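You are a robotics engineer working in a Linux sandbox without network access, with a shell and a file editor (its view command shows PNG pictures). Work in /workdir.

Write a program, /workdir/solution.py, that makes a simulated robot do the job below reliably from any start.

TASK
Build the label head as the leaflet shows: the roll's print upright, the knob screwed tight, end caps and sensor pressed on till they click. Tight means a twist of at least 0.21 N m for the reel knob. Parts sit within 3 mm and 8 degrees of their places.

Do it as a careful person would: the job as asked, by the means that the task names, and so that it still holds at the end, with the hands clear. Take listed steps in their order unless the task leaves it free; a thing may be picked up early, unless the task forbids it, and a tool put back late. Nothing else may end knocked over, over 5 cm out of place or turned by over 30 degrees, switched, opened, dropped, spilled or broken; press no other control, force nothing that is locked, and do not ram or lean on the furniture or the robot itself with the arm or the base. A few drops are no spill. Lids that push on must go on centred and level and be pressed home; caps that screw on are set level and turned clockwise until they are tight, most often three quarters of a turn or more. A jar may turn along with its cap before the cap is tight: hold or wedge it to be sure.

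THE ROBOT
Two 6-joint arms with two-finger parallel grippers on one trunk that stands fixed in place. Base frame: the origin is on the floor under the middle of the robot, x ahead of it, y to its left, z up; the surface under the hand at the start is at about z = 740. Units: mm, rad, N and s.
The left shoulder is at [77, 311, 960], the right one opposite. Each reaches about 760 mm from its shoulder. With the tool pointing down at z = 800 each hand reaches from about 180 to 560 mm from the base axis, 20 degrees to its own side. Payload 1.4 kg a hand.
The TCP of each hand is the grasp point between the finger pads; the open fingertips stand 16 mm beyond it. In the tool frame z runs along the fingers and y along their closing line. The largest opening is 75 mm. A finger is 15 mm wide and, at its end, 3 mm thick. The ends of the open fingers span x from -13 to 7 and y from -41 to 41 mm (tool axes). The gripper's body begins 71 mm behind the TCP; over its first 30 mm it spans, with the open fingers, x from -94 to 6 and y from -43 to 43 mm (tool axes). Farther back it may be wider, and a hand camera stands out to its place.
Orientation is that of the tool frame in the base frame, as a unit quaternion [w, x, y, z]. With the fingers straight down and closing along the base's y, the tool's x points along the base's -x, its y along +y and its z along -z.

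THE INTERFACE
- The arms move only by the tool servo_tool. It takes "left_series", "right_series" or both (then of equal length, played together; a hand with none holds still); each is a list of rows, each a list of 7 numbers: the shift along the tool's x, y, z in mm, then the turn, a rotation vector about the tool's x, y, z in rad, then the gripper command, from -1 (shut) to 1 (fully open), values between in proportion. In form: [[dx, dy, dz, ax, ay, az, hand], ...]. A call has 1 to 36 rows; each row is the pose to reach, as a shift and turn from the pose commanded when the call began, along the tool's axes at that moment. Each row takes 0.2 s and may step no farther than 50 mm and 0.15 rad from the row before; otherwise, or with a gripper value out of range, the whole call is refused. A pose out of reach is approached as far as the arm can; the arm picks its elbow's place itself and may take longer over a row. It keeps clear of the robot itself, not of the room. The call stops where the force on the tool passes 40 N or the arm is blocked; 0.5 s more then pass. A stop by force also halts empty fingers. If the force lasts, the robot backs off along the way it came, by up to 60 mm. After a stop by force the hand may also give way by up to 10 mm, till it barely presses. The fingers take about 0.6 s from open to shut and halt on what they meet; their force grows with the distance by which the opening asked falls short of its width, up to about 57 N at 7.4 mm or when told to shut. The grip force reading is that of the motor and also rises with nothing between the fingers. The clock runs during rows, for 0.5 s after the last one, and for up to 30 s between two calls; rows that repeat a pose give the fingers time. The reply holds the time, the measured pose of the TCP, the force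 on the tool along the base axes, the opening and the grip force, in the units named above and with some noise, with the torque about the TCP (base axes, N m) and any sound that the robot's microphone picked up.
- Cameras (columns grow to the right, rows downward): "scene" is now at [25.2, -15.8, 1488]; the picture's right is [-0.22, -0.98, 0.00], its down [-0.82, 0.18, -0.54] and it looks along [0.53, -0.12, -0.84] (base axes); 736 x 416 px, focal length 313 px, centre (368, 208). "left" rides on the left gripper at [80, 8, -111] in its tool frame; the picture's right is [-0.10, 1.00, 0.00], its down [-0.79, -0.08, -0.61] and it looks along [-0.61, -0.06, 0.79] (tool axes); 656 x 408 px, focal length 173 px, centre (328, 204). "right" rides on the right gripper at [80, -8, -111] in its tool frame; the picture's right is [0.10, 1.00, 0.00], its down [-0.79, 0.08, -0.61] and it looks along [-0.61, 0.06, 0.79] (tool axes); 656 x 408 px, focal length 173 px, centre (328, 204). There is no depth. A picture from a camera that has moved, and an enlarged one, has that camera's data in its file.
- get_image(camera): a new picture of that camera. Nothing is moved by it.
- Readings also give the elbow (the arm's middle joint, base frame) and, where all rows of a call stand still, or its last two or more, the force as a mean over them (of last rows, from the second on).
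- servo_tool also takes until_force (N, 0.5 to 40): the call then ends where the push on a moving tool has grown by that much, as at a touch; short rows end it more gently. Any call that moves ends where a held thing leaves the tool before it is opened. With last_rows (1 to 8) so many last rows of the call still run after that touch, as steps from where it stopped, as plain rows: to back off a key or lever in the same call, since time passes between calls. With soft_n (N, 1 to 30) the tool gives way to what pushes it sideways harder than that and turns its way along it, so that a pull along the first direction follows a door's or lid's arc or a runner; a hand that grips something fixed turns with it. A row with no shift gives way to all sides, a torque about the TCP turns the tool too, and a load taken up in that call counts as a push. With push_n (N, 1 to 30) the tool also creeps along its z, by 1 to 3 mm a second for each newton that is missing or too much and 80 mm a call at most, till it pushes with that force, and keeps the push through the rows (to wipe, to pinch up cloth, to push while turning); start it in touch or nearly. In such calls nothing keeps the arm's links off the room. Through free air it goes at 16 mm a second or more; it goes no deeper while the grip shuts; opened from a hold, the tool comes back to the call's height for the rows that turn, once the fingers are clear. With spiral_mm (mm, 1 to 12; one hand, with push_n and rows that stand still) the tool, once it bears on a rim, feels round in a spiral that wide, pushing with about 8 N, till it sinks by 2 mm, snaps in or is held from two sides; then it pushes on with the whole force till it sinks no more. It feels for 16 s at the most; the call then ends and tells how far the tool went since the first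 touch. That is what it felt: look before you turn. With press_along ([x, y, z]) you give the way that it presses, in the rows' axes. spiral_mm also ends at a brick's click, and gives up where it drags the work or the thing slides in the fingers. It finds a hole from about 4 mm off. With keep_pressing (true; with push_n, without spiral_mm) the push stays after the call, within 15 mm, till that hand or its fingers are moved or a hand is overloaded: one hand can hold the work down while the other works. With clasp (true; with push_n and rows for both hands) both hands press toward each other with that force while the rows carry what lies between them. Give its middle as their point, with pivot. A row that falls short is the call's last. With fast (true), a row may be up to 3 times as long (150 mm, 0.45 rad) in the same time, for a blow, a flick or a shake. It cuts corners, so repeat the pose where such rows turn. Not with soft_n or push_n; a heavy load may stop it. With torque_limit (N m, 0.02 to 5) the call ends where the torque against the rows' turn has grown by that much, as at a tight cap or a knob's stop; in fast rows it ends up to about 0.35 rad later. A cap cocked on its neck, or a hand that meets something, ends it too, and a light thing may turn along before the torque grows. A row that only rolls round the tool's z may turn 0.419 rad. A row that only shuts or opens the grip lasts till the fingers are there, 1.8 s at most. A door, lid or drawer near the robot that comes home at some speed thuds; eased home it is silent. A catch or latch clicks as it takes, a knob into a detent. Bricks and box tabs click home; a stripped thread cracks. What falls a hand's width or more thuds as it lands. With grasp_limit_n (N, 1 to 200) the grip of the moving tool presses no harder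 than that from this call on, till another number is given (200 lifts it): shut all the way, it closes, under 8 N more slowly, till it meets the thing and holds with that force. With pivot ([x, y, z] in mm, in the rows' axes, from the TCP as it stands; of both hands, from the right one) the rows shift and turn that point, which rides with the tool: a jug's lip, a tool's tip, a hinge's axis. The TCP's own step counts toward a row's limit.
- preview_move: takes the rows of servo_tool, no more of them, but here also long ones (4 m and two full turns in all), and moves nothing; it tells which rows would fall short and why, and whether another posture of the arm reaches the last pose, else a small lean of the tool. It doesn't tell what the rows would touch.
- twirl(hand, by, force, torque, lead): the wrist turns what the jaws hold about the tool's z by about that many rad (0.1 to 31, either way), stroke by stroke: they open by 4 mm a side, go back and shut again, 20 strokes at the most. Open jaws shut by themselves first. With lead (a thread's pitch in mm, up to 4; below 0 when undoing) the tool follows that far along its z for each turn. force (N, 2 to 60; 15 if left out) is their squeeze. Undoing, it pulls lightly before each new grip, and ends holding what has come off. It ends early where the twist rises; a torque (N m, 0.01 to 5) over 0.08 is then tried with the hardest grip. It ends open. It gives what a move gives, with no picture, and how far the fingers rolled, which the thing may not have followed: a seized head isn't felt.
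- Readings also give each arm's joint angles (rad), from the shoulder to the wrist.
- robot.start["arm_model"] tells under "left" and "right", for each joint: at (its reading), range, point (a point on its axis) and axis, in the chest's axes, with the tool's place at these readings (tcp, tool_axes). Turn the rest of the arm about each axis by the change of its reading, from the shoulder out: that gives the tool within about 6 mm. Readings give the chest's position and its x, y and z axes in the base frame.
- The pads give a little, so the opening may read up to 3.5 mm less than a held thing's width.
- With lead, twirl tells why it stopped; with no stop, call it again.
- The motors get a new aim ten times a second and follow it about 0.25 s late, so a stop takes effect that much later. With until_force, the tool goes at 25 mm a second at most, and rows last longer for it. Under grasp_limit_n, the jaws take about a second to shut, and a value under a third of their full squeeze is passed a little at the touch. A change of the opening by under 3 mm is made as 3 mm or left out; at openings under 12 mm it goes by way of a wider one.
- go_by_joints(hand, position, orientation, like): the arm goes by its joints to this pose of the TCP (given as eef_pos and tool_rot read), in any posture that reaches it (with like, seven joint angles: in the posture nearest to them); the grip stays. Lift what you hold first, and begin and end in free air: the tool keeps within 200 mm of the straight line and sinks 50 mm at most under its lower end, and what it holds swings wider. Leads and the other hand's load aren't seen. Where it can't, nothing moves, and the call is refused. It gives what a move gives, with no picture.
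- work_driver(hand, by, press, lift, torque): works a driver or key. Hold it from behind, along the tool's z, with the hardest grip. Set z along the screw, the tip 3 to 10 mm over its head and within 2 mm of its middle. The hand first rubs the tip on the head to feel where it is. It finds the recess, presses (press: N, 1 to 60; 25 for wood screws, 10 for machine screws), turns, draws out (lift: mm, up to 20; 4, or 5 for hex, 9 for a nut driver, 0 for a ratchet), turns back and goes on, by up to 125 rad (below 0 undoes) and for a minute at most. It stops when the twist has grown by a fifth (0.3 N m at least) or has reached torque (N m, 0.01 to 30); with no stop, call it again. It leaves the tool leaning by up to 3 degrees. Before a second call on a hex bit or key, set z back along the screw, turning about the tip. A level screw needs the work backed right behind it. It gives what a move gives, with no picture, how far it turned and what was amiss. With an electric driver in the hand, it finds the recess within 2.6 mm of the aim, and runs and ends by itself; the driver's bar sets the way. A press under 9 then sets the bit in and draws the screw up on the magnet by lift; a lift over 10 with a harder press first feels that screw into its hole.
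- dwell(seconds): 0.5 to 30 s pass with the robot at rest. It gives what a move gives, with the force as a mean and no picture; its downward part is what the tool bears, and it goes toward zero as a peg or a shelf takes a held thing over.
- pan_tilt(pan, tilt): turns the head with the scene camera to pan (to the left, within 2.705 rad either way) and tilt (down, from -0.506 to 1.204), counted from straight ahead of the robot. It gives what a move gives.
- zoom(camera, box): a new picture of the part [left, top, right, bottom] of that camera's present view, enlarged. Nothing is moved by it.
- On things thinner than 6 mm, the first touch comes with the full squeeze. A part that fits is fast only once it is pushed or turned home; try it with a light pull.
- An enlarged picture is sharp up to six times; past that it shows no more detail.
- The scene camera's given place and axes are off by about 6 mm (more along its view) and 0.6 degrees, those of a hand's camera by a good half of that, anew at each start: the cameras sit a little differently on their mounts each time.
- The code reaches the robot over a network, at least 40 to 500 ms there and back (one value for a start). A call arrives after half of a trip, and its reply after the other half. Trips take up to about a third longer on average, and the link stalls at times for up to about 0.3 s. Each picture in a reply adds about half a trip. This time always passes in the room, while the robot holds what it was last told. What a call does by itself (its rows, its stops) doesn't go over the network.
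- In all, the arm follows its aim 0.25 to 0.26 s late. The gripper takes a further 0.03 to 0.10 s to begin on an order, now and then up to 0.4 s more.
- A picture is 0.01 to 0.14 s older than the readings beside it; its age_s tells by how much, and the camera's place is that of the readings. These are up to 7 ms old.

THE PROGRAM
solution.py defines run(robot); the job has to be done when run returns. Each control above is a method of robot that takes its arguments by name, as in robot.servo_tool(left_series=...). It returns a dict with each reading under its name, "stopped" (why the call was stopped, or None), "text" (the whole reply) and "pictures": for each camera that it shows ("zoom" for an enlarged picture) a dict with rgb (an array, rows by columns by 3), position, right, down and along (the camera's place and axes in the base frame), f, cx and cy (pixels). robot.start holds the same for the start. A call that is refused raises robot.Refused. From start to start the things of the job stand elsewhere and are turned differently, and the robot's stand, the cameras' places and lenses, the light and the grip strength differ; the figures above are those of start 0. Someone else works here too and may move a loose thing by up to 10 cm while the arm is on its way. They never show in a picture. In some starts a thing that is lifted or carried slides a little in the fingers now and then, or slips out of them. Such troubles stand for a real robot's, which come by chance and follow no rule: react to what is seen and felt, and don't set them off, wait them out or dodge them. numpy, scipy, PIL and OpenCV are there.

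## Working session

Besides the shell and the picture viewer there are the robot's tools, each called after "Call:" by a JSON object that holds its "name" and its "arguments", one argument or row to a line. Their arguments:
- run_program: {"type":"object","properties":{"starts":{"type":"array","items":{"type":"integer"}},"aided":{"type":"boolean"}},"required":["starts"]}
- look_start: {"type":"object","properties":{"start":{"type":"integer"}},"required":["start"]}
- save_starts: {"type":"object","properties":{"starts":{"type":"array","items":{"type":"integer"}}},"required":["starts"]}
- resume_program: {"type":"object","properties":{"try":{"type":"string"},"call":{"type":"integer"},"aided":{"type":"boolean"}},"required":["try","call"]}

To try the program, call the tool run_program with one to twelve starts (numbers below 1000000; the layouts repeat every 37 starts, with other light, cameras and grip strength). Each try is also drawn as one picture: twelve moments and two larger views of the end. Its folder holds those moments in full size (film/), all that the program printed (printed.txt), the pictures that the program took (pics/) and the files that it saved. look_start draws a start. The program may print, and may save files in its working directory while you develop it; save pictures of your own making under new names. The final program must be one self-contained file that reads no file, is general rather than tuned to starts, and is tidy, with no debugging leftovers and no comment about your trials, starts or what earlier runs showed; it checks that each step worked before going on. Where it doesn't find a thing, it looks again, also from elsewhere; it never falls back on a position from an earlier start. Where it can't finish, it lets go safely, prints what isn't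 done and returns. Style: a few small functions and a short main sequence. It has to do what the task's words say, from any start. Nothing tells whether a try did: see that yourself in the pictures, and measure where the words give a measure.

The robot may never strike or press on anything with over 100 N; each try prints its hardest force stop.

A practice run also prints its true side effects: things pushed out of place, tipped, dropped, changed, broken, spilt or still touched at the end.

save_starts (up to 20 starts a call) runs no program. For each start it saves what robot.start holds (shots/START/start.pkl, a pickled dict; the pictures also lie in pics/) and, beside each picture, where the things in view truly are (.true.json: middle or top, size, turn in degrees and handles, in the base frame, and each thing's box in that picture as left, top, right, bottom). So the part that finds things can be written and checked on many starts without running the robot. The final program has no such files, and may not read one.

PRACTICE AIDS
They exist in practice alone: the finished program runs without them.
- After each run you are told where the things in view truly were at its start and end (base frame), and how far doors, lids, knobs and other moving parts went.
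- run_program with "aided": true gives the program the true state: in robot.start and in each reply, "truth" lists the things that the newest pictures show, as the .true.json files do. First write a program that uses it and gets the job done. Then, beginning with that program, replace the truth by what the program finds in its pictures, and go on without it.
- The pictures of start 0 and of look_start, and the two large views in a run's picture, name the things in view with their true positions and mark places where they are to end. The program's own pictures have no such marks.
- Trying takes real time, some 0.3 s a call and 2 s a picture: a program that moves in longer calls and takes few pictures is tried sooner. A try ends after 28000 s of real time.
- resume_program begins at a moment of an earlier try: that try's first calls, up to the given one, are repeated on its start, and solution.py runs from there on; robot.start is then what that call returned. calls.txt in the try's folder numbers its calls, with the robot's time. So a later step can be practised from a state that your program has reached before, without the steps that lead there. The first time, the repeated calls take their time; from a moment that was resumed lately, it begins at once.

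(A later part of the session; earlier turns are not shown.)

```bash
cd /workdir && cat > dev/tries.sh <<'E'
#!/bin/bash
for d in /workdir/runs/$(printf %03d $1)_start*; do echo -n "${d##*start}: "; awk '/^  plan/{if(n)printf "%s(%s):%d ",p,t,n; n=0; for(i=1;i<NF;i++) if($i=="tilt"){p=$(i-2); t=$(i+2)}} /^  off/{n++} END{printf "%s(%s):%d\n",p,t,n}' $d/printed.txt; done
E
chmod +x dev/tries.sh; dev/tries.sh 26; dev/tries.sh 25
```

```text
1: hub(36):1 roll(24):1 disc(24):1 knob(24):2 roller(36):1 roller(18):1 cap(36):1 cap(30):0
10: hub(24):1 roll(24):2 disc(0):1 knob(36):1 roller(18):1 roller(-6):1 cap(-6):1 cap(12):1 core(36):1 roller(24):2 block(30):1 sensor(12):8
14: hub(-6):1 roll(30):1 disc(-6):1 knob(42):1 roller(30):1 roller(30):1 cap(0):1 cap(0):1 core(24):1 roller(36):1 block(12):1 sensor(6):1
15: hub(24):1 roll(30):1 disc(30):1 knob(36):1 roller(36):4 roller(36):1 cap(30):1 cap(42):1 core(0):1 roller(6):1 block(0):1 sensor(12):10 sensor(12):2
3: hub(18):1 roll(24):1 disc(18):1 knob(42):2 roller(24):1 roller(12):1 cap(0):1 cap(18):1 core(0):1 roller(12):1 block(0):1 sensor(12):1
4: hub(0):1 roll(0):1 disc(0):2 knob(0):1 roller(18):1 roller(0):1 cap(18):1 cap(0):1 core(36):1 roller(12):1 block(30):0
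6: hub(0):1 roll(6):4 disc(0):1 knob(12):4 roller(24):4 roller(0):1 cap(18):1 cap(30):1 core(30):1 roller(36):1 block(12):1 sensor(6):8
8: hub(12):1 roll(0):1 disc(24):1 knob(30):3 roller(0):1 roller(36):1 cap(-12):1 cap(0):1 core(0):1 roller(12):1 block(6):1 sensor(6):1
16: hub(0):1 roll(24):2 disc(24):4 knob(-6):1 roller(0):1 roller(-6):1 cap(0):1 cap(0):1 core(-6):1 roller(6):1 block(30):1 sensor(6):1
```

```bash
cd /workdir && wc -l src/*.py && cat src/00_head.py src/10_geometry.py src/15_parts.py
```

```text
   21 src/00_head.py
  144 src/10_geometry.py
   96 src/15_parts.py
  128 src/20_vision.py
  186 src/30_arm.py
  130 src/35_finding.py
   99 src/40_bench.py
  236 src/50_planning.py
   41 src/55_calibration.py
  227 src/60_handling.py
   78 src/65_screwing.py
   81 src/70_main.py
 1467 total
"""Builds the label head as its leaflet shows. Lengths are in mm, angles in degrees unless they are joints."""
from contextlib import suppress
from copy import copy
from dataclasses import dataclass
from functools import cached_property, lru_cache

import cv2
import numpy as np
from numpy.linalg import inv, norm
from scipy.optimize import least_squares
from scipy.spatial import ConvexHull
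from scipy.spatial.transform import Rotation
from scipy.stats import theilslopes

cv2.setNumThreads(1)


class Trouble(Exception):
    """A step did not work out."""


# ---------------------------------------------------------------- poses and shapes

UP = np.array([0.0, 0.0, 1.0])


def rot(vector):
    return cv2.Rodrigues(np.asarray(vector, float))[0]


def rotvec(R):
    return Rotation.from_matrix(R[:3, :3]).as_rotvec()


def pose(at=(0, 0, 0), turn=(0, 0, 0)):
    T = np.eye(4)
    T[:3, :3], T[:3, 3] = rot(turn), at
    return T


def spin(degrees, at=(0, 0, 0)):
    return pose(at, UP * np.radians(degrees))


def apply(T, points):
    return np.asarray(points, float) @ T[:3, :3].T + T[:3, 3]


def shifted(T, by):
    return pose(by) @ T


def between(a, b, share):
    return shifted(a, share * (b - a)[:3, 3]) @ pose(turn=share * rotvec(inv(a) @ b))


def steps_to(start, goal, shift, turn):
    count = int(max(norm((goal - start)[:3, 3]) / shift, norm(rotvec(inv(start) @ goal)) / turn)) + 1
    return [between(start, goal, (k + 1) / count) for k in range(count)]


def bearing(vector):
    return np.degrees(np.arctan2(vector[1], vector[0]))


def angle_between(a, b):
    return np.degrees(np.arctan2(norm(np.cross(a, b)), np.dot(a, b)))


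def hull(points):
    """The convex hull of the points as rows [normal, offset]; inside, all rows give less than zero."""
    return np.unique(ConvexHull(points).equations.round(5), axis=0)


def depth_in(planes, points):
    return -(points @ planes[:, :3].T + planes[:, 3]).max(axis=-1)


def hidden(points, eye, solids):
    """Which of the points lie behind one of the convex solids, as seen from the eye."""
    behind = np.zeros(len(points), bool)
    for planes in solids:
        start = planes[:, :3] @ eye + planes[:, 3] + 0.15
        slope = (points - eye) @ planes[:, :3].T
        cut = -start / np.where(abs(slope) < 1e-9, 1e-9, slope)
        enter = np.where(slope <= -1e-9, cut, 0).max(axis=1)
        behind |= np.maximum(enter, 0) < np.minimum(np.where(slope > -1e-9, cut, 1).min(axis=1), 1)
    return behind


class Prism:
    """An upright cylinder (size: radius) or box (size: two half widths); without height, a mere outline."""

    def __init__(self, size, bottom, top=None, at=(0, 0)):
        self.size, self.bottom, self.top = size, bottom, bottom if top is None else top
        self.at, self.round = np.array(at, float), np.isscalar(size)
        self.solid = self.top > self.bottom

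    def outline(self, z, step):
        """Points round the outline at height z, and its directions there."""
        if self.round:
            a = np.linspace(0, 2 * np.pi, max(12, int(6.3 * self.size / step)), endpoint=False)
            return (np.c_[self.at + self.size * np.c_[np.cos(a), np.sin(a)], 0 * a + z],
                    np.c_[-np.sin(a), np.cos(a), 0 * a])
        corners = np.c_[self.corners(), [z] * 4]
        return stack(line(corners[k - 1], corners[k], step) for k in range(4))

    def corners(self):
        if self.round:
            return self.outline(0, self.size / 4)[0][:, :2]
        return self.at + np.array([[1, 1], [-1, 1], [-1, -1], [1, -1]]) * self.size

    def vertices(self):
        return np.array([[*c, z] for c in self.corners() for z in (self.bottom, self.top)])

    def edges(self, eye, step):
        found = [self.outline(z, step) for z in {self.bottom, self.top}]
        if self.top - self.bottom > 5:
            uprights = self.corners()
            if self.round:
                to_eye = eye[:2] - self.at
                half = np.arccos(min(1, self.size / max(norm(to_eye), 1e-6)))
                a = np.radians(bearing(to_eye)) + np.array([half, -half])
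                uprights = self.at + self.size * np.c_[np.cos(a), np.sin(a)]
            found += [line([*c, self.bottom], [*c, self.top], step) for c in uprights]
        return stack(found)


def line(a, b, step):
    a, b = np.array(a), np.array(b)
    count = max(2, int(norm(b - a) / step))
    return a + np.outer((np.arange(count) + 0.5) / count, b - a), np.tile((b - a) / norm(b - a), (count, 1))


def stack(pairs):
    return tuple(np.concatenate(column) for column in zip(*pairs))


class Shape:
    """A rigid thing made of prisms, with ribs that stand out so far from them; its origin is the middle of its foot."""

    def __init__(self, *prisms, ribs=0.0):
        self.prisms, self.ribs = prisms, ribs
        bodies = [p for p in prisms if p.solid]
        self.vertices = np.concatenate([p.vertices() for p in bodies])
        self.solids = [hull(p.vertices()) for p in bodies]
        self.height = self.vertices[:, 2].max()
        self.radius = norm(self.vertices[:, :2], axis=1).max()
        self.middle = UP * self.height / 2
        self.cloud = np.concatenate([p.outline(z, 8)[0] for p in bodies for z in np.arange(p.top, p.bottom, -15)])

    def edges(self, eye, step):
        points, along = stack(p.edges(eye, step) for p in self.prisms)
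        seen = ~hidden(points, eye, self.solids)
        return points[seen], along[seen]


def grid(*ranges):
    return np.stack(np.meshgrid(*ranges, indexing="ij"), axis=-1).reshape(-1, len(ranges)).astype(float)


def placed(solids, T):
    return [planes @ inv(T) for planes in solids]


# ---------------------------------------------------------------- the kit

TABLE = 740.0
DECK, COLLAR = 16.0, 19.0  # heights of the plate's face and of its collars over the table
SPINDLE, BACK_PIN, FRONT_PIN = (-90, 20), (-12, 40), (-30, -45)
SHAFT, POST, SOCKET, DOWELS = (45, 25), (106, 36), (30, -45), (100, -45)

PLATE = Shape(
    Prism((139, 74), 5.7, DECK),
    Prism(12, DECK, COLLAR, SPINDLE), Prism(4, COLLAR, 91.2, SPINDLE),
    Prism(8, DECK, COLLAR, BACK_PIN), Prism(4, COLLAR, 68.5, BACK_PIN),
    Prism(8, DECK, COLLAR, FRONT_PIN), Prism(4, COLLAR, 68.5, FRONT_PIN),
    Prism(12, DECK, COLLAR, SHAFT), Prism((5, 5), COLLAR, 53.4, SHAFT),
    Prism(18, DECK, COLLAR, POST), Prism(12.4, COLLAR, 53.2, POST),
    Prism(3, DECK, 37.5, (84, -45)), Prism(3, DECK, 37.5, (116, -45)),
    Prism((20.2, 12.2), DECK, 23.1, SOCKET), Prism((17.5, 9.5), 23.1, at=SOCKET))
PLATE_FACE = grid(np.arange(-130, 131, 20), np.arange(-60, 61, 20), [DECK])
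LEAFLET = Shape(Prism((0.3, 210), 0, 297))
LEAFLET_FACE = grid([0], np.arange(-210, 211, 14), np.arange(0, 300, 18))

# Colours are ranges of log(red / green), log(blue / green) and log(green), each counted from the table's own.
BARE = (-0.12, 0.15), (-0.07, 0.07), (-0.9, 0.4)
PALE = (0.15, 0.5), (-0.12, 0.12), (-0.55, 1.0)
WHITE = (0.17, 0.5), (-0.12, 0.12), (-0.05, 1.0)
GREY = (0.18, 0.5), (-0.08, 0.12), (-0.7, 0.2)
BLACK = (0.08, 0.5), (-0.08, 0.12), (-2.2, -0.25)
YELLOW = (0.25, 0.62), (-1.2, -0.16), (-0.4, 1.0)
BROWN = (0.25, 0.68), (-0.55, -0.14), (-1.6, 0.25)
ORANGE = (0.62, 1.1), (-0.8, -0.16), (-0.7, 0.4)
RED = (0.75, 1.7), (-0.22, 0.1), (-1.9, -0.3)
BLUE = (-0.6, 0.2), (0.28, 1.0), (-1.4, 0.1)
GREEN = (-0.7, 0.05), (-0.8, -0.22), (-1.3, 0.3)


@dataclass(eq=False)
class Part:
    name: str
    shape: Shape
    colour: tuple
    seat: tuple  # its foot on the plate
    entry: float  # the height of its foot where it meets what takes it
    hold: float  # the pads' height on it
    floor: float = 0  # the fingers stay above this height on it
    period: int = 0  # the turn after which it fits again; 0 if it is round
    squeeze: float = 50  # N
    has_top: bool = False  # it can stand upside down, and has another outline then
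    clicks: bool = False
    pitch: float = 0  # of its thread
    at: np.ndarray = None  # its pose, if known
    started: bool = False  # it is on its thread, and may not be lifted
    done: bool = False

    @property
    def over(self):
        return self.entry - self.seat[2]

    @property
    def corners(self):
        return apply(self.at, self.shape.vertices)

    @property
    def middle(self):
        return apply(self.at, self.shape.middle)

    def width(self, grip):
        """How wide it is between the fingers."""
        return np.ptp(self.shape.vertices[self.shape.vertices[:, 2] >= self.floor] @ grip[:3, 1])


def kit():
    """The parts in the leaflet's order."""
    roller = Shape(Prism(10, 0.5, 41.3), Prism(4.55, 41.7), Prism(4.55, 0.1))
    cap = Shape(Prism(9, 0, 12), Prism(7, 12, 14), Prism(4, 0))
    return [
        Part("reel hub", Shape(Prism(37.5, 0, 3), Prism(12.4, 3, 43), Prism(11.4, 44), Prism(4.5, 43.3)),
             BLACK, (*SPINDLE, COLLAR), 92, 24, floor=3.1),
        Part("label roll", Shape(Prism(28.9, 0, 40), *[Prism(r, z) for r in (13, 15.7) for z in (0, 40)]),
             YELLOW, (*SPINDLE, COLLAR + 3), COLLAR + 44, 20, squeeze=30),
        Part("reel disc", Shape(Prism(37.5, 0, 3), Prism(12.6, 3, 14.6), Prism(4.5, 14.6)),
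             GREY, (*SPINDLE, COLLAR + 44.3), 92, 10.5, floor=3.1),
        Part("reel knob", Shape(Prism(10, 0, 5), Prism(15.55, 5, 16.35), Prism(4.3, 16.35), ribs=0.45),
             ORANGE, (*SPINDLE, COLLAR + 59.3), 92, 9, has_top=True, pitch=1.25),
        Part("back guide roller", roller, PALE, (*BACK_PIN, COLLAR), 69.5, 18),
        Part("front guide roller", roller, PALE, (*FRONT_PIN, COLLAR), 69.5, 18),
        Part("back end cap", cap, BLUE, (*BACK_PIN, COLLAR + 42), 69.5, 8, has_top=True, clicks=True),
        Part("front end cap", cap, BLUE, (*FRONT_PIN, COLLAR + 42), 69.5, 8, has_top=True, clicks=True),
        Part("card core", Shape(Prism(16.5, 0, 41.6), Prism(13, 41.6)),
             BROWN, (*POST, COLLAR), 54.5, 20, squeeze=10),
        Part("drive roller", Shape(Prism(16, 0.8, 41), Prism((5.5, 5.5), 41.8)),
             RED, (*SHAFT, COLLAR), 54.5, 18, period=90),
        Part("peel block", Shape(Prism((25.9, 8.9), 0, 41.7), Prism(3.6, 41.7, at=(16, 0)), Prism(3.6, 41.7, at=(-16, 0))),
             PALE, (*DOWELS, DECK), 38.5, 18, period=180),
        Part("gap sensor", Shape(Prism((16.8, 8.8), 0, 16), *[Prism((16.8, 3), 16, 47.2, (0, y)) for y in (-5.8, 5.8)]),
             GREEN, (*SOCKET, DECK), 23, 22, period=180, has_top=True, clicks=True)]
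```

```bash
cd /workdir && cat src/20_vision.py src/30_arm.py
```

```text
# ---------------------------------------------------------------- fitting shapes to pictures

class View:
    """A picture and its camera; `camera` is the camera's pose in the frame that things are fitted in."""

    def __init__(self, picture):
        self.rgb, self.f = picture["rgb"], picture["f"]
        self.centre = np.array([picture["cx"], picture["cy"]]) - 0.5
        self.camera = pose(picture["position"])
        self.camera[:3, :3] = Rotation.from_matrix(
            np.array([picture["right"], picture["down"], picture["along"]]).T).as_matrix()
        self.size = np.array(self.rgb.shape[1::-1])
        self.smooth = cv2.GaussianBlur(np.sqrt(self.rgb.astype(np.float32) * 255), (0, 0), 1.0)
        self.blinds = []

    def project(self, points):
        local = (points - self.camera[:3, 3]) @ self.camera[:3, :3]
        return local[..., :2] / np.maximum(local[..., 2:], 1) * self.f + self.centre

    def on_plane(self, pixels, z):
        rays = np.c_[(np.atleast_2d(pixels) - self.centre) / self.f, np.ones(len(np.atleast_2d(pixels)))]
        rays = rays @ self.camera[:3, :3].T
        return self.camera[:3, 3] + rays * (z - self.camera[2, 3]) / np.minimum(rays[:, 2:], -1e-3)

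    def inside(self, pixels, rim=3):
        return ((pixels > rim) & (pixels < self.size - 1 - rim)).all(axis=-1)

    @cached_property
    def edge_distance(self):
        """For each of eight directions, the distance to the nearest edge that runs across it."""
        dx, dy = (cv2.Sobel(self.smooth, cv2.CV_32F, *order) for order in ((1, 0), (0, 1)))
        strongest = np.hypot(dx, dy).argmax(axis=2)[..., None]
        dx, dy = (np.take_along_axis(d, strongest, 2)[..., 0] for d in (dx, dy))
        floor = max(6.0, 2.0 * np.median(np.hypot(dx, dy)))
        edges = cv2.Canny((8 * dx).astype(np.int16), (8 * dy).astype(np.int16), 8 * floor, 16 * floor, L2gradient=True)
        sector = np.arctan2(dy, dx) / np.pi * 8
        return np.array([cv2.distanceTransform(np.uint8((edges == 0) | (abs((sector - k + 4) % 8 - 4) > 1)),
                                               cv2.DIST_L2, 3) for k in range(8)])

    def visible_edges(self, shape, T, count):
        """Points on those edges of the shape at T that are in sight, and the edges' normals in the picture."""
        eye = self.camera[:3, 3]
        points, along = shape.edges(apply(inv(T), eye), (6 * shape.radius + shape.height) * 2 / count)
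        world = apply(T, points)
        pixels = self.project(world)
        runs = self.project(world + 0.1 * along @ T[:3, :3].T) - pixels
        seen = self.inside(pixels) & ~hidden(world, eye, self.blinds) & (norm(runs, axis=1) > 1e-6)
        runs = runs[seen] / norm(runs[seen], axis=1, keepdims=True)
        return points[seen], np.c_[-runs[:, 1], runs[:, 0]]

    def edge_offsets(self, pixels, normals, reach):
        """How far along each normal the likeliest edge lies, and how clear it is (0 to 1)."""
        steps = np.arange(-2 * reach - 1.5, 2 * reach + 1.6, 0.5)
        grid = (pixels[:, None] + normals[:, None] * steps[:, None]).astype(np.float32)
        profile = cv2.remap(self.smooth, grid, None, cv2.INTER_CUBIC, borderMode=cv2.BORDER_REPLICATE)
        slope = norm(profile[:, 2:] - profile[:, :-2], axis=2)
        before, here, after, steps = slope[:, :-2], slope[:, 1:-1], slope[:, 2:], steps[2:-2]
        clear = here ** 2 / (here ** 2 + 3.0 ** 2) * ((here >= before) & (here > after))
        best = np.arange(len(pixels)), (clear * here ** 0.3 * np.exp(-0.5 * (steps / reach) ** 2)).argmax(axis=1)
        bend = np.minimum(before[best] - 2 * here[best] + after[best], -1e-6)
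        return steps[best[1]] + np.clip(0.25 * (before[best] - after[best]) / bend, -0.5, 0.5), clear[best]


def moved(points, pivot, changes):
    """The points under each of the changes [turn about the pivot, shift]."""
    turns = Rotation.from_rotvec(changes[:, :3]).as_matrix()
    return (points - pivot) @ turns.transpose(0, 2, 1) + pivot + changes[:, None, 3:]


def change_pose(change, pivot):
    return pose(pivot + change[3:], change[:3]) @ pose(-pivot)


def doubt(turn, shift, axes=np.eye(3)):
    """The spread of a pose: degrees about and mm along the given axes."""
    return np.kron(np.eye(2), axes[:3, :3]) * np.r_[np.radians(np.ones(3) * turn), np.ones(3) * shift]


def search(view, shape, T, spread, pivot, rounds=5, tries=400):
    """A rough change of pose, in units of the spread, that lays the shape's edges on the picture's, and how well."""
    points, normals = view.visible_edges(shape, T, 130)
    if len(points) < 12:
        return np.zeros(6), 0.0
    points = apply(T, points)
    sector = np.round(np.arctan2(normals[:, 1], normals[:, 0]) / np.pi * 8).astype(int) % 8
    dice = np.random.default_rng(0)
    guesses = dice.normal(size=(3 * tries, 6)) * 1.2
    for left in range(rounds, 0, -1):
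        pixels = view.project(moved(points, pivot, guesses @ spread.T))
        slack = np.clip(0.3 * np.median(norm(pixels[:40] - pixels[0], axis=2)), 2.5, 2.5 * left)
        column, row = np.clip(np.round(pixels), 0, view.size - 1).astype(int).transpose(2, 0, 1)
        match = np.maximum(0, 1 - view.edge_distance[sector, row, column] / slack).mean(axis=1)
        best = guesses[np.argsort(0.004 * (guesses ** 2).sum(axis=1) - match)[:14]]
        scatter = dice.normal(size=(tries, 6)) * 0.35 * guesses.std(axis=0) * dice.random((tries, 1))
        guesses = np.r_[best, best[dice.integers(0, len(best), tries)] + scatter]
    return best[0], match.max()


def fit(views, shape, guess, spread, pivot=None, rough=True):
    """The pose of the shape that best explains the views, and the share of its edges that they bear out."""
    pivot = apply(guess, shape.middle) if pivot is None else pivot
    u = search(views[0], shape, guess, spread, pivot)[0] if rough else np.zeros(6)
    ribs = shape.ribs * views[0].f / norm((guess - views[0].camera)[:3, 3])
    for reach in np.maximum((4, 3, 2, 1.5, 1.5, 1), ribs):
        T = change_pose(spread @ u, pivot) @ guess
        rows, misses, weights = [np.eye(6)], [-u], [np.ones(6)]
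        for view in views:
            points, normals = view.visible_edges(shape, T, 400)
            if len(points) < 12:
                continue
            pixels = view.project(moved(apply(guess, points), pivot, (u + 0.01 * np.eye(7, 6, -1)) @ spread.T))
            offsets, clear = view.edge_offsets(pixels[0], normals, reach)
            rows.append(((pixels[1:] - pixels[0]) * normals).sum(axis=2).T / 0.01)
            misses.append(offsets)
            weights.append(0.25 * clear)
        if len(rows) == 1:
            return guess, 0.0
        rows, misses, weights = (np.concatenate(a) for a in (rows, misses, weights))
        step = np.zeros(6)
        for _ in range(4):
            trust = weights / (1 + ((misses - rows @ step) / (0.5 * reach)) ** 2)
            trust[:6] = 1
            step = np.linalg.solve((rows.T * trust) @ rows, (rows.T * trust) @ misses)
        u = u + step
    borne = (weights > 0.1) & (abs(misses - rows @ step) < 1.2 * reach)
    return change_pose(spread @ u, pivot) @ guess, borne[6:].mean()


# ---------------------------------------------------------------- the arms

DOWN = pose(turn=(0, np.pi, 0))
LINKS = [(0, 0, 0), (20, 0, 0), (0, 0, 264), (245, 0, 60), (0, 0, -74), (0, 0, 0)]
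HINGES = np.eye(3)[[2, 1, 1, 1, 0, 2]]
FLANGE = pose((-44, 0, -166.3)) @ DOWN
UPPER_ARM, FOREARM, STRAIGHT = 264.0, np.hypot(245, 60), -np.arctan2(245, 60)
LIMITS = np.array([[-1.3, -1.53, STRAIGHT, -3.1, -1.53, -2.05], [2.5, 2.05, 1.48, -0.035, 1.53, 2.05]])  # of the left arm
ELBOW = 2
STIFFNESS = np.array([80.0, 80, 80, 10, 10, 10])  # N m a rad
OPEN = 75.0


def chain(base, joints):
    frames = [pose(base)]
    for link, hinge, angle in zip(LINKS, HINGES, joints):
        frames.append(frames[-1] @ pose(link, hinge * angle))
    return frames[1:]


def forward(base, joints):
    return chain(base, joints)[-1] @ FLANGE


def inverse(base, tools):
    """The joint angles for any number of tool poses; the elbow's is under its limit where they are too far."""
    wrist = tools @ inv(FLANGE)
    x, y, z = np.moveaxis(wrist[..., :3, 3] - base, -1, 0)
    yaw = np.arctan2(y, x)
    ahead = np.cos(yaw)[..., None] * wrist[..., 0, :3] + np.sin(yaw)[..., None] * wrist[..., 1, :3]
    aside = np.cos(yaw)[..., None] * wrist[..., 1, :3] - np.sin(yaw)[..., None] * wrist[..., 0, :3]
    pitch = np.arctan2(ahead[..., 2], wrist[..., 2, 2])
    out, up = np.hypot(x, y) + 74 * np.sin(pitch) - 20, z + 74 * np.cos(pitch)
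    cosine = (out ** 2 + up ** 2 - UPPER_ARM ** 2 - FOREARM ** 2) / (2 * UPPER_ARM * FOREARM)
    bend = np.arccos(np.clip(cosine, -1, 1)) - np.maximum(cosine - 1, 0)
    shoulder = np.arctan2(out, up) - np.arctan2(FOREARM * np.sin(bend), UPPER_ARM + FOREARM * np.cos(bend))
    return np.stack([yaw, shoulder, bend + STRAIGHT, pitch - shoulder - bend - STRAIGHT,
                     -np.arcsin(np.clip(aside[..., 2], -1, 1)), np.arctan2(aside[..., 0], aside[..., 1])], axis=-1)


@lru_cache(None)
def hand_pieces(gap):
    """The corners of the convex pieces of a hand, in its tool frame: the two blades first."""
    def slab(side, *rows):
        return np.array([(x, side * (gap / 2 + y), z) for z, back, front, thick in rows
                         for x in (back, front) for y in (0, thick)])
    blades = [slab(side, (16, -5, 7, 3), (-18, -38, 7, 10)) for side in (1, -1)]
    roots = [slab(side, (-18, -38, 7, 10), (-42, -72, 7, 24), (-60, -94, 7, 27)) for side in (1, -1)]
    camera = np.array([(x, y, z) for x, z in ((102, -124), (80, -104), (60, -125), (85, -145)) for y in (-28, 28)])
    return blades + roots + [grid((-94, 7), (-45, 45), (-101, -60)), grid((-80, -10), (-34, 34), (-215, -101)),
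                             grid((-10, 80), (-14, 14), (-134, -116)), camera]


@lru_cache(None)
def hand_solids(gap):
    return [hull(piece) for piece in hand_pieces(gap)]


class Arm:
    """One arm. Poses going in and out are true ones: the errors of its readings are calibrated away."""

    def __init__(self, robot, name):
        self.robot, self.name, self.side = robot, name, 1 if name == "left" else -1
        self.base = np.array([60.0, 300.0 * self.side, 960.0])
        self.limits = np.sort(LIMITS * (self.side, 1, 1, 1, 1, 1), axis=0)
        self.errors = np.zeros(15)  # six joints' zeros, the shift of the base, the camera's turn and shift
        self.opening, self.clicked = OPEN, False
        self.load = self.source = None  # the held part, and the pose from which it was taken
        self.grip = self.span = None  # the tool's pose in that part's frame, and the gap that it keeps
        self.note(robot.start)
        self.command = self.reading  # the pose that it was last told
        self.aim = self.reading  # the reading at which that would leave it here, in free air
        self.lens = View(robot.start["pictures"][name])
        self.mount = inv(self.reading) @ self.lens.camera

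    def note(self, reply):
        w, *xyz = reply[self.name + "_tool_rot"]
        self.reading = pose(reply[self.name + "_eef_pos"], Rotation.from_quat([*xyz, w]).as_rotvec())
        self.gap = reply[self.name + "_finger_gap"]
        self.clicked |= any(sound in (reply.get("heard") or "") for sound in ("snap", "click"))
        if reply.get("heard"): print("    HEARD", reply["heard"])  #DBG
        self.force, self.torque = np.array(reply[self.name + "_contact_force"]), np.array(reply[self.name + "_torque"])
        return reply

    def true_tool(self, reading, errors):
        joints = inverse(self.base, reading)
        return forward(self.base + errors[6:9], joints + errors[:6]) @ inv(forward(self.base, joints)) @ reading

    def true_camera(self, reading, errors):
        return self.true_tool(reading, errors) @ self.mount @ pose(errors[12:], errors[9:12])

    @property
    def tool(self):
        return self.true_tool(self.reading, self.errors)

    @property
    def held(self):
        return self.tool @ inv(self.grip)

    def joints(self, tools):
        return inverse(self.base + self.errors[6:9], tools)

    def slack(self, tools):
        """How far each joint stays from its limits, in rad."""
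        joints = self.joints(tools) - self.errors[:6]
        return np.minimum(joints - self.limits[0], self.limits[1] - joints)

    def as_read(self, tool):
        reading = tool
        for _ in range(3):
            reading = reading @ inv(self.true_tool(reading, self.errors)) @ tool
        return reading

    def pressing(self, tool, force, at, twist=0.0):
        """The pose to aim at for the soft joints to press down at a point, and to twist about it, from a held pose."""
        base, joints = self.base + self.errors[6:9], self.joints(tool)
        torques = [T[:3, :3] @ hinge @ (np.cross(at - T[:3, 3], -UP * force) / 1000 + UP * twist)
                   for T, hinge in zip(chain(base, joints), HINGES)]
        return forward(base, np.clip(joints + torques / STIFFNESS, *(self.limits + self.errors[:6])))

    def follow(self, path, rest=0, touching=False, **options):
        """Runs through the poses. Unless it is touching something, where it then rests corrects its later aims."""
        aims = [self.aim]
        for goal in path:
            aims += steps_to(aims[-1], self.as_read(goal), 48, 0.145)
        aims = aims[1:] + aims[-1:] * rest
        for first in range(0, len(aims), 36):
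            steps = [inv(self.aim) @ T for T in aims[first:first + 36]]
            rows = [[*T[:3, 3].tolist(), *rotvec(T).tolist(), self.opening / OPEN * 2 - 1] for T in steps]
            reply = self.note(self.robot.servo_tool(**{self.name + "_series": rows}, **options))
            self.aim, self.command = self.aim @ steps[-1], self.command @ steps[-1]
            if reply["stopped"] or "out of reach" in reply["text"]:
                print("    STOPPED", reply["stopped"], reply["text"][-300:].replace("\n", " | "))  #DBG
                self.aim = self.command = self.reading
                break
        if self.load and self.opening == 0 and self.gap < self.span - 5:
            self.load = None
            raise Trouble("it slipped out of the fingers")
        if not touching:
            self.command = between(self.command, self.reading, 0.08)
            self.aim = between(self.aim, self.reading, 0.5 if norm((self.aim - self.reading)[:3, 3]) < 8 else 1)
        return reply

    def move(self, goal, step=20.0, rest=0, **options):
        """Goes straight to a pose."""
        return self.follow(steps_to(self.true_tool(self.aim, self.errors), goal, step, 0.1), rest, **options)

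    def set_opening(self, opening, **options):
        self.opening = min(opening, OPEN)
        return self.follow([], 3, True, **options)

    def look(self, around=None, radius=None):
        """A picture of the hand's camera; enlarged if a place is given."""
        self.lens.camera = self.true_camera(self.reading, self.errors)
        view = take(self.robot, self.name, self.lens, around, radius)
        self.reading = view.camera @ inv(self.mount)
        view.camera = self.true_camera(self.reading, self.errors)
        view.blinds = placed(hand_solids(round(self.gap))[:6], self.tool)
        return view


class Head:
    """The scene camera."""

    def __init__(self, robot):
        self.robot, self.lens, self.error = robot, None, np.eye(4)

    def look(self, around=None, radius=None):
        view = take(self.robot, "scene", self.lens, around, radius)
        view.camera = view.camera @ self.error
        if around is None:
            self.lens = view
        return view


def take(robot, camera, lens, around, radius):
    """A picture of all that a camera shows, or an enlarged one of a place; `lens` is an earlier whole view."""
    if around is None:
        return View(robot.get_image(camera=camera)["pictures"][camera])
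    depth = max(apply(inv(lens.camera), around)[2], 40)
    half = np.clip(radius * lens.f / depth, lens.size[1] / 12, lens.size[1] / 2) * lens.size / lens.size[1]
    middle = np.clip(lens.project(around), half, lens.size - half)
    box = np.round(np.r_[middle - half, middle + half]).astype(int).tolist()
    return View(robot.zoom(camera=camera, box=box)["pictures"]["zoom"])
```

```bash
cd /workdir && cat src/35_finding.py src/40_bench.py
```

```text
# ---------------------------------------------------------------- finding things on the table

ON_TABLE = doubt((0.01, 0.01, 8), (5, 5, 0.3))
MAP_STEP, MAP_CORNER, MAP_SIZE = 4.0, np.array([100.0, -800.0]), (200, 400)
MAP = grid(*[MAP_CORNER[k] + MAP_STEP * np.arange(MAP_SIZE[k]) for k in (0, 1)], [TABLE])


def table_colour(view):
    pixels = view.project(grid(np.arange(250, 700, 10), np.arange(-450, 450, 10), [TABLE]))
    column, row = np.round(pixels[view.inside(pixels)]).astype(int).T
    samples = np.log(view.rgb[row, column] + 8.0)
    return np.median(samples[samples[:, 1] - samples[:, 0] > 0.15], axis=0)


def colour_mask(view, table, colour):
    red, green, blue = np.moveaxis(np.log(cv2.GaussianBlur(view.rgb, (0, 0), 0.6) + 8.0) - table, -1, 0)
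    return np.uint8(np.logical_and.reduce([(low < value) & (value < high) for value, (low, high)
                                           in zip((red - green, blue - green, green), colour)]))


def from_above(view, mask, height=0.0):
    pixels = view.project(MAP + UP * height).reshape(*MAP_SIZE, 2).astype(np.float32)
    return cv2.remap(mask, pixels, None, cv2.INTER_NEAREST)


def silhouette(view, points, margin=0):
    mask = np.zeros(view.rgb.shape[:2], np.uint8)
    cv2.fillConvexPoly(mask, cv2.convexHull(np.round(view.project(points)).astype(np.int32)), 1)
    return cv2.dilate(mask, np.ones((2 * margin + 1,) * 2, np.uint8))


def blobs(view, mask, least, most):
    """The middles of the mask's patches that cover between so many square mm, the largest first."""
    _, _, stats, middles = cv2.connectedComponentsWithStats(mask)
    depth = apply(inv(view.camera), view.on_plane(middles, TABLE + 20))[:, 2]
    area = stats[:, cv2.CC_STAT_AREA] * (depth / view.f) ** 2
    return [middles[k] for k in np.argsort(-area) if k and least < area[k] < most]


def rough_plate(view, table):
    """The pose, up to a half turn, of the pale patch that has the plate's outline."""
    pale = from_above(view, colour_mask(view, table, PALE), DECK).astype(np.float32)
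    offsets = grid(*[np.arange(-46, 47) * MAP_STEP] * 2, [0])
    best = []
    for yaw in range(0, 180, 4):
        beyond = (abs(apply(spin(-yaw), offsets)[:, :2]) - (139, 74)).max(axis=1).reshape(93, 93)
        within, rim = beyond < 0, (beyond > 3) & (beyond < 20)
        score = cv2.filter2D(pale, -1, np.float32(within / within.sum() - rim / rim.sum()))
        best.append((score.max(), yaw, score.argmax()))
    _, yaw, cell = max(best)
    return spin(yaw, MAP[cell])


def largest_patch(mask):
    outline = max(cv2.findContours(mask, cv2.RETR_EXTERNAL, cv2.CHAIN_APPROX_NONE)[0], key=cv2.contourArea)
    return cv2.drawContours(0 * mask, [outline], 0, 1, -1)


def table_top(view, table):
    """The table's top in the picture, with all that stands on it."""
    bare = largest_patch(cv2.morphologyEx(colour_mask(view, table, BARE), cv2.MORPH_OPEN, np.ones((7, 7))))
    return cv2.erode(cv2.fillConvexPoly(0 * bare, cv2.convexHull(cv2.findNonZero(bare)), 1), np.ones((5, 5)))


def find_leaflet(view, table, plate):
    """The pose of the leaflet's face."""
    paper = colour_mask(view, table, WHITE) & table_top(view, table) & ~silhouette(view, apply(plate, PLATE.vertices), 1)
    patch = largest_patch(cv2.morphologyEx(paper, cv2.MORPH_CLOSE, np.ones((3, 3))))
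    for operation in (cv2.MORPH_CLOSE, cv2.MORPH_OPEN):
        patch = cv2.morphologyEx(patch, operation, np.ones((15, 15)))
    columns = np.flatnonzero(patch.any(axis=0))
    foot = view.on_plane(np.c_[columns, len(patch) - 0.5 - patch[::-1, columns].argmax(axis=0)], TABLE)
    slope, x, *_ = theilslopes(foot[:, 0], foot[:, 1])
    foot = foot[abs(foot[:, 0] - x - slope * foot[:, 1]) < 15]
    rough = spin(-bearing((1, slope)), (foot[0] + foot[-1]) / 2) @ pose(turn=(0, np.radians(25), 0))
    return fit([view], LEAFLET, rough, doubt((0.3, 1, 3), (8, 12, 1)), rough[:3, 3])[0]


def resting(part, turn):
    """The part turned so, with its middle over the origin and its lowest point at z = 0."""
    at = turn @ pose(-part.shape.middle)
    return shifted(at, -UP * apply(at, part.shape.vertices)[:, 2].min())


def upright(part, step=15):
    return [spin(yaw) for yaw in range(0, max(part.period, 1), step)]


def lying(part, step=15):
    on_side = pose(turn=(0, np.pi / 2, 0)) @ spin(90)
    return [resting(part, spin(yaw) @ on_side) for yaw in range(0, 360, step)] if part.floor == 0 else []


def inverted(part):
    return [resting(part, rest @ DOWN) for rest in upright(part)] if part.has_top else []


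def stands(at):
    return at[2, 2] > 0.9


def read_print(view, mask, part, at):
    """The roll's pose, turned over if its yellow band is not the upper one."""
    shares = []
    for z in (5, 35):
        ring = Prism(29.3, z).outline(z, 3)[0]
        ring = ring[~hidden(ring, apply(inv(at), view.camera[:3, 3]), part.shape.solids)]
        column, row = np.clip(np.round(view.project(apply(at, ring))), 0, view.size - 1).astype(int).T
        shares.append(mask[row, column].sum() / max(len(ring), 1))
    return at if shares[1] >= shares[0] else at @ pose(UP * part.shape.height) @ DOWN


def identify(view, part, mask, place):
    """The pose of the part that best explains a patch of its colour, and how well it does; standing is likelier."""
    trials, results = [], []
    for rest in upright(part) + lying(part) + inverted(part):
        top = apply(rest, part.shape.vertices)[:, 2].max()
        height = top if part.colour is PALE else part.floor or 0.7 * top
        guess = shifted(rest, view.on_plane(view.project(place), TABLE + height)[0] - UP * height)
        change, match = search(view, part.shape, guess, ON_TABLE, apply(guess, part.shape.middle), 3, 60)
        trials.append((match + 0.2 * stands(rest), change_pose(ON_TABLE @ change, apply(guess, part.shape.middle)) @ guess))
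    for _, guess in sorted(trials, key=lambda trial: -trial[0])[:6]:
        at, borne = fit([view], part.shape, guess, ON_TABLE / 2)
        corners = apply(at, part.shape.vertices)
        top = silhouette(view, corners[corners[:, 2] > corners[:, 2].max() - 4])
        results.append((borne * min(1.0, (mask & top).sum() / (0.3 * top.sum() + 1)) - 0.1 * (not stands(at)), at))
    borne, at = max(results, key=lambda result: result[0])
    return borne, read_print(view, mask, part, at) if part.colour is YELLOW else at


# ---------------------------------------------------------------- what is known of the bench

SHELF = np.r_[grid((100, 130, 160), np.arange(-415, 416, 20), (860, 893)),
              grid((70, 115), (-345, -320, -300, -280, -255, 255, 280, 300, 320, 345), (920, 950, 980, 1010))]


class Bench:
    def __init__(self, robot):
        self.robot, self.parts = robot, kit()
        self.head, self.arms = Head(robot), [Arm(robot, "left"), Arm(robot, "right")]
        self.plate = self.leaflet = None  # their poses
        self.free = None  # for each cell of the map, how far the bare table reaches round it

    def obstacles(self, without=None):
        clouds = [SHELF] + [apply(p.at, p.shape.cloud) for p in self.parts if p.at is not None and p is not without]
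        if self.plate is not None:
            clouds += [apply(self.plate, np.r_[PLATE.cloud, PLATE_FACE]), apply(self.leaflet, LEAFLET_FACE)]
        return np.concatenate(clouds)

    def missing(self):
        return [p for p in self.parts if p.at is None]

    def mounted_solids(self, plate):
        return [s for p in self.parts if p.done for s in placed(p.shape.solids, plate @ inv(self.plate) @ p.at)]

    def move_plate(self, seen):
        plate = spin(bearing(seen[:, 0]), (*seen[:2, 3], TABLE))
        for part in self.parts:
            if part.done or part.started:
                part.at = plate @ inv(self.plate) @ part.at
        self.plate = plate

    def fit_plate(self, view, guess):
        view.blinds = self.mounted_solids(guess)
        seen, _ = fit([view], PLATE, guess, doubt((0.6, 0.6, 2), 6))
        view.blinds = self.mounted_solids(seen)
        return fit([view], PLATE, seen, doubt(1, 10), rough=False)

    def find_plate(self):
        """Finds the plate and the leaflet, and levels the scene camera by the plate."""
        for pan in (0.0, 0.15, -0.15):
            self.robot.pan_tilt(pan=pan, tilt=1.0)
            whole = self.head.look()
            rough = rough_plate(whole, table_colour(whole))
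            for guesses in ([] if self.plate is None else [[self.plate]]) + [[rough, rough @ spin(180)]]:
                view = self.head.look(guesses[0][:3, 3] + 30 * UP, 150)
                seen, borne = max((self.fit_plate(view, guess) for guess in guesses), key=lambda result: result[1])
                print("  find plate", seen[:3, 3].round(1), round(borne, 2))  #DBG
                if borne > 0.65:
                    self.move_plate(seen)
                    levelling = inv(view.camera) @ self.plate @ inv(seen) @ view.camera
                    self.head.error, whole.camera = self.head.error @ levelling, whole.camera @ levelling
                    self.leaflet = find_leaflet(whole, table_colour(whole), self.plate)
                    return whole
        raise Trouble("the plate is not to be seen")

    def sight_leaflet(self):
        """An enlarged view of the leaflet's foot, before which pale parts are hard to make out."""
        view = self.head.look(self.leaflet[:3, 3], 140)
        self.leaflet, _ = fit([view], LEAFLET, self.leaflet, doubt((0.2, 0.5, 1), (3, 3, 0.5)), self.leaflet[:3, 3], rough=False)
        return view

    def uncovered(self, view):
        """Where the view shows neither the leaflet nor the plate with its parts."""
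        covers = [apply(self.leaflet, grid([0], (-220, 220), (0, 310))), apply(self.plate, grid((-141, 141), (-76, 76), (4, DECK)))]
        covers += [p.corners for p in self.parts if p.done]
        return 1 - np.bitwise_or.reduce([silhouette(view, cover, 1) for cover in covers])

    def take_stock(self, whole):
        """Maps the bare table, and forgets the place of each loose part that has left it."""
        table = table_colour(whole)
        bare = from_above(whole, colour_mask(whole, table, BARE) & table_top(whole, table))
        self.free = cv2.distanceTransform(cv2.medianBlur(bare, 3), cv2.DIST_L2, 3) * MAP_STEP
        in_sight = self.uncovered(whole)
        for part in self.parts:
            if part.at is not None and not part.done:
                patch = silhouette(whole, part.corners) & in_sight
                if (colour_mask(whole, table, part.colour) & patch).sum() < 0.06 * patch.sum() - 1:
                    part.at = None

    def seek(self, eye, whole):
        """Looks for the parts whose place is not known, in a whole view of the head or a hand."""
        table, close_ups = table_colour(whole), {}
        in_sight = self.uncovered(whole) & table_top(whole, table)
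        for part in sorted(self.missing(), key=lambda p: -p.shape.radius):
            best, size = 0.5, part.shape.radius * max(part.shape.radius, part.shape.height)
            known = [silhouette(whole, p.corners) for p in self.parts if p.at is not None]
            for spot in blobs(whole, colour_mask(whole, table, part.colour) & in_sight, 0.5 * part.shape.radius ** 2, 6 * size):
                place, (column, row) = whole.on_plane(spot, TABLE + 20)[0], np.round(spot).astype(int)
                if best > 0.78 or any(k[row, column] for k in known) or min(norm(place - a.base) for a in self.arms) > 850:
                    continue
                key = next((key for key in close_ups if norm(spot - key) < 5), tuple(spot))
                view = close_ups[key] = close_ups.get(key) or eye.look(place, 75)
                borne, at = identify(view, part, colour_mask(view, table, part.colour) & self.uncovered(view), place)
                print("  seek", part.name, place.round(), round(borne, 2), at[:3, 3].round(), round(at[2, 2], 1))  #DBG
                if borne > best:
                    best, part.at = borne, at
```

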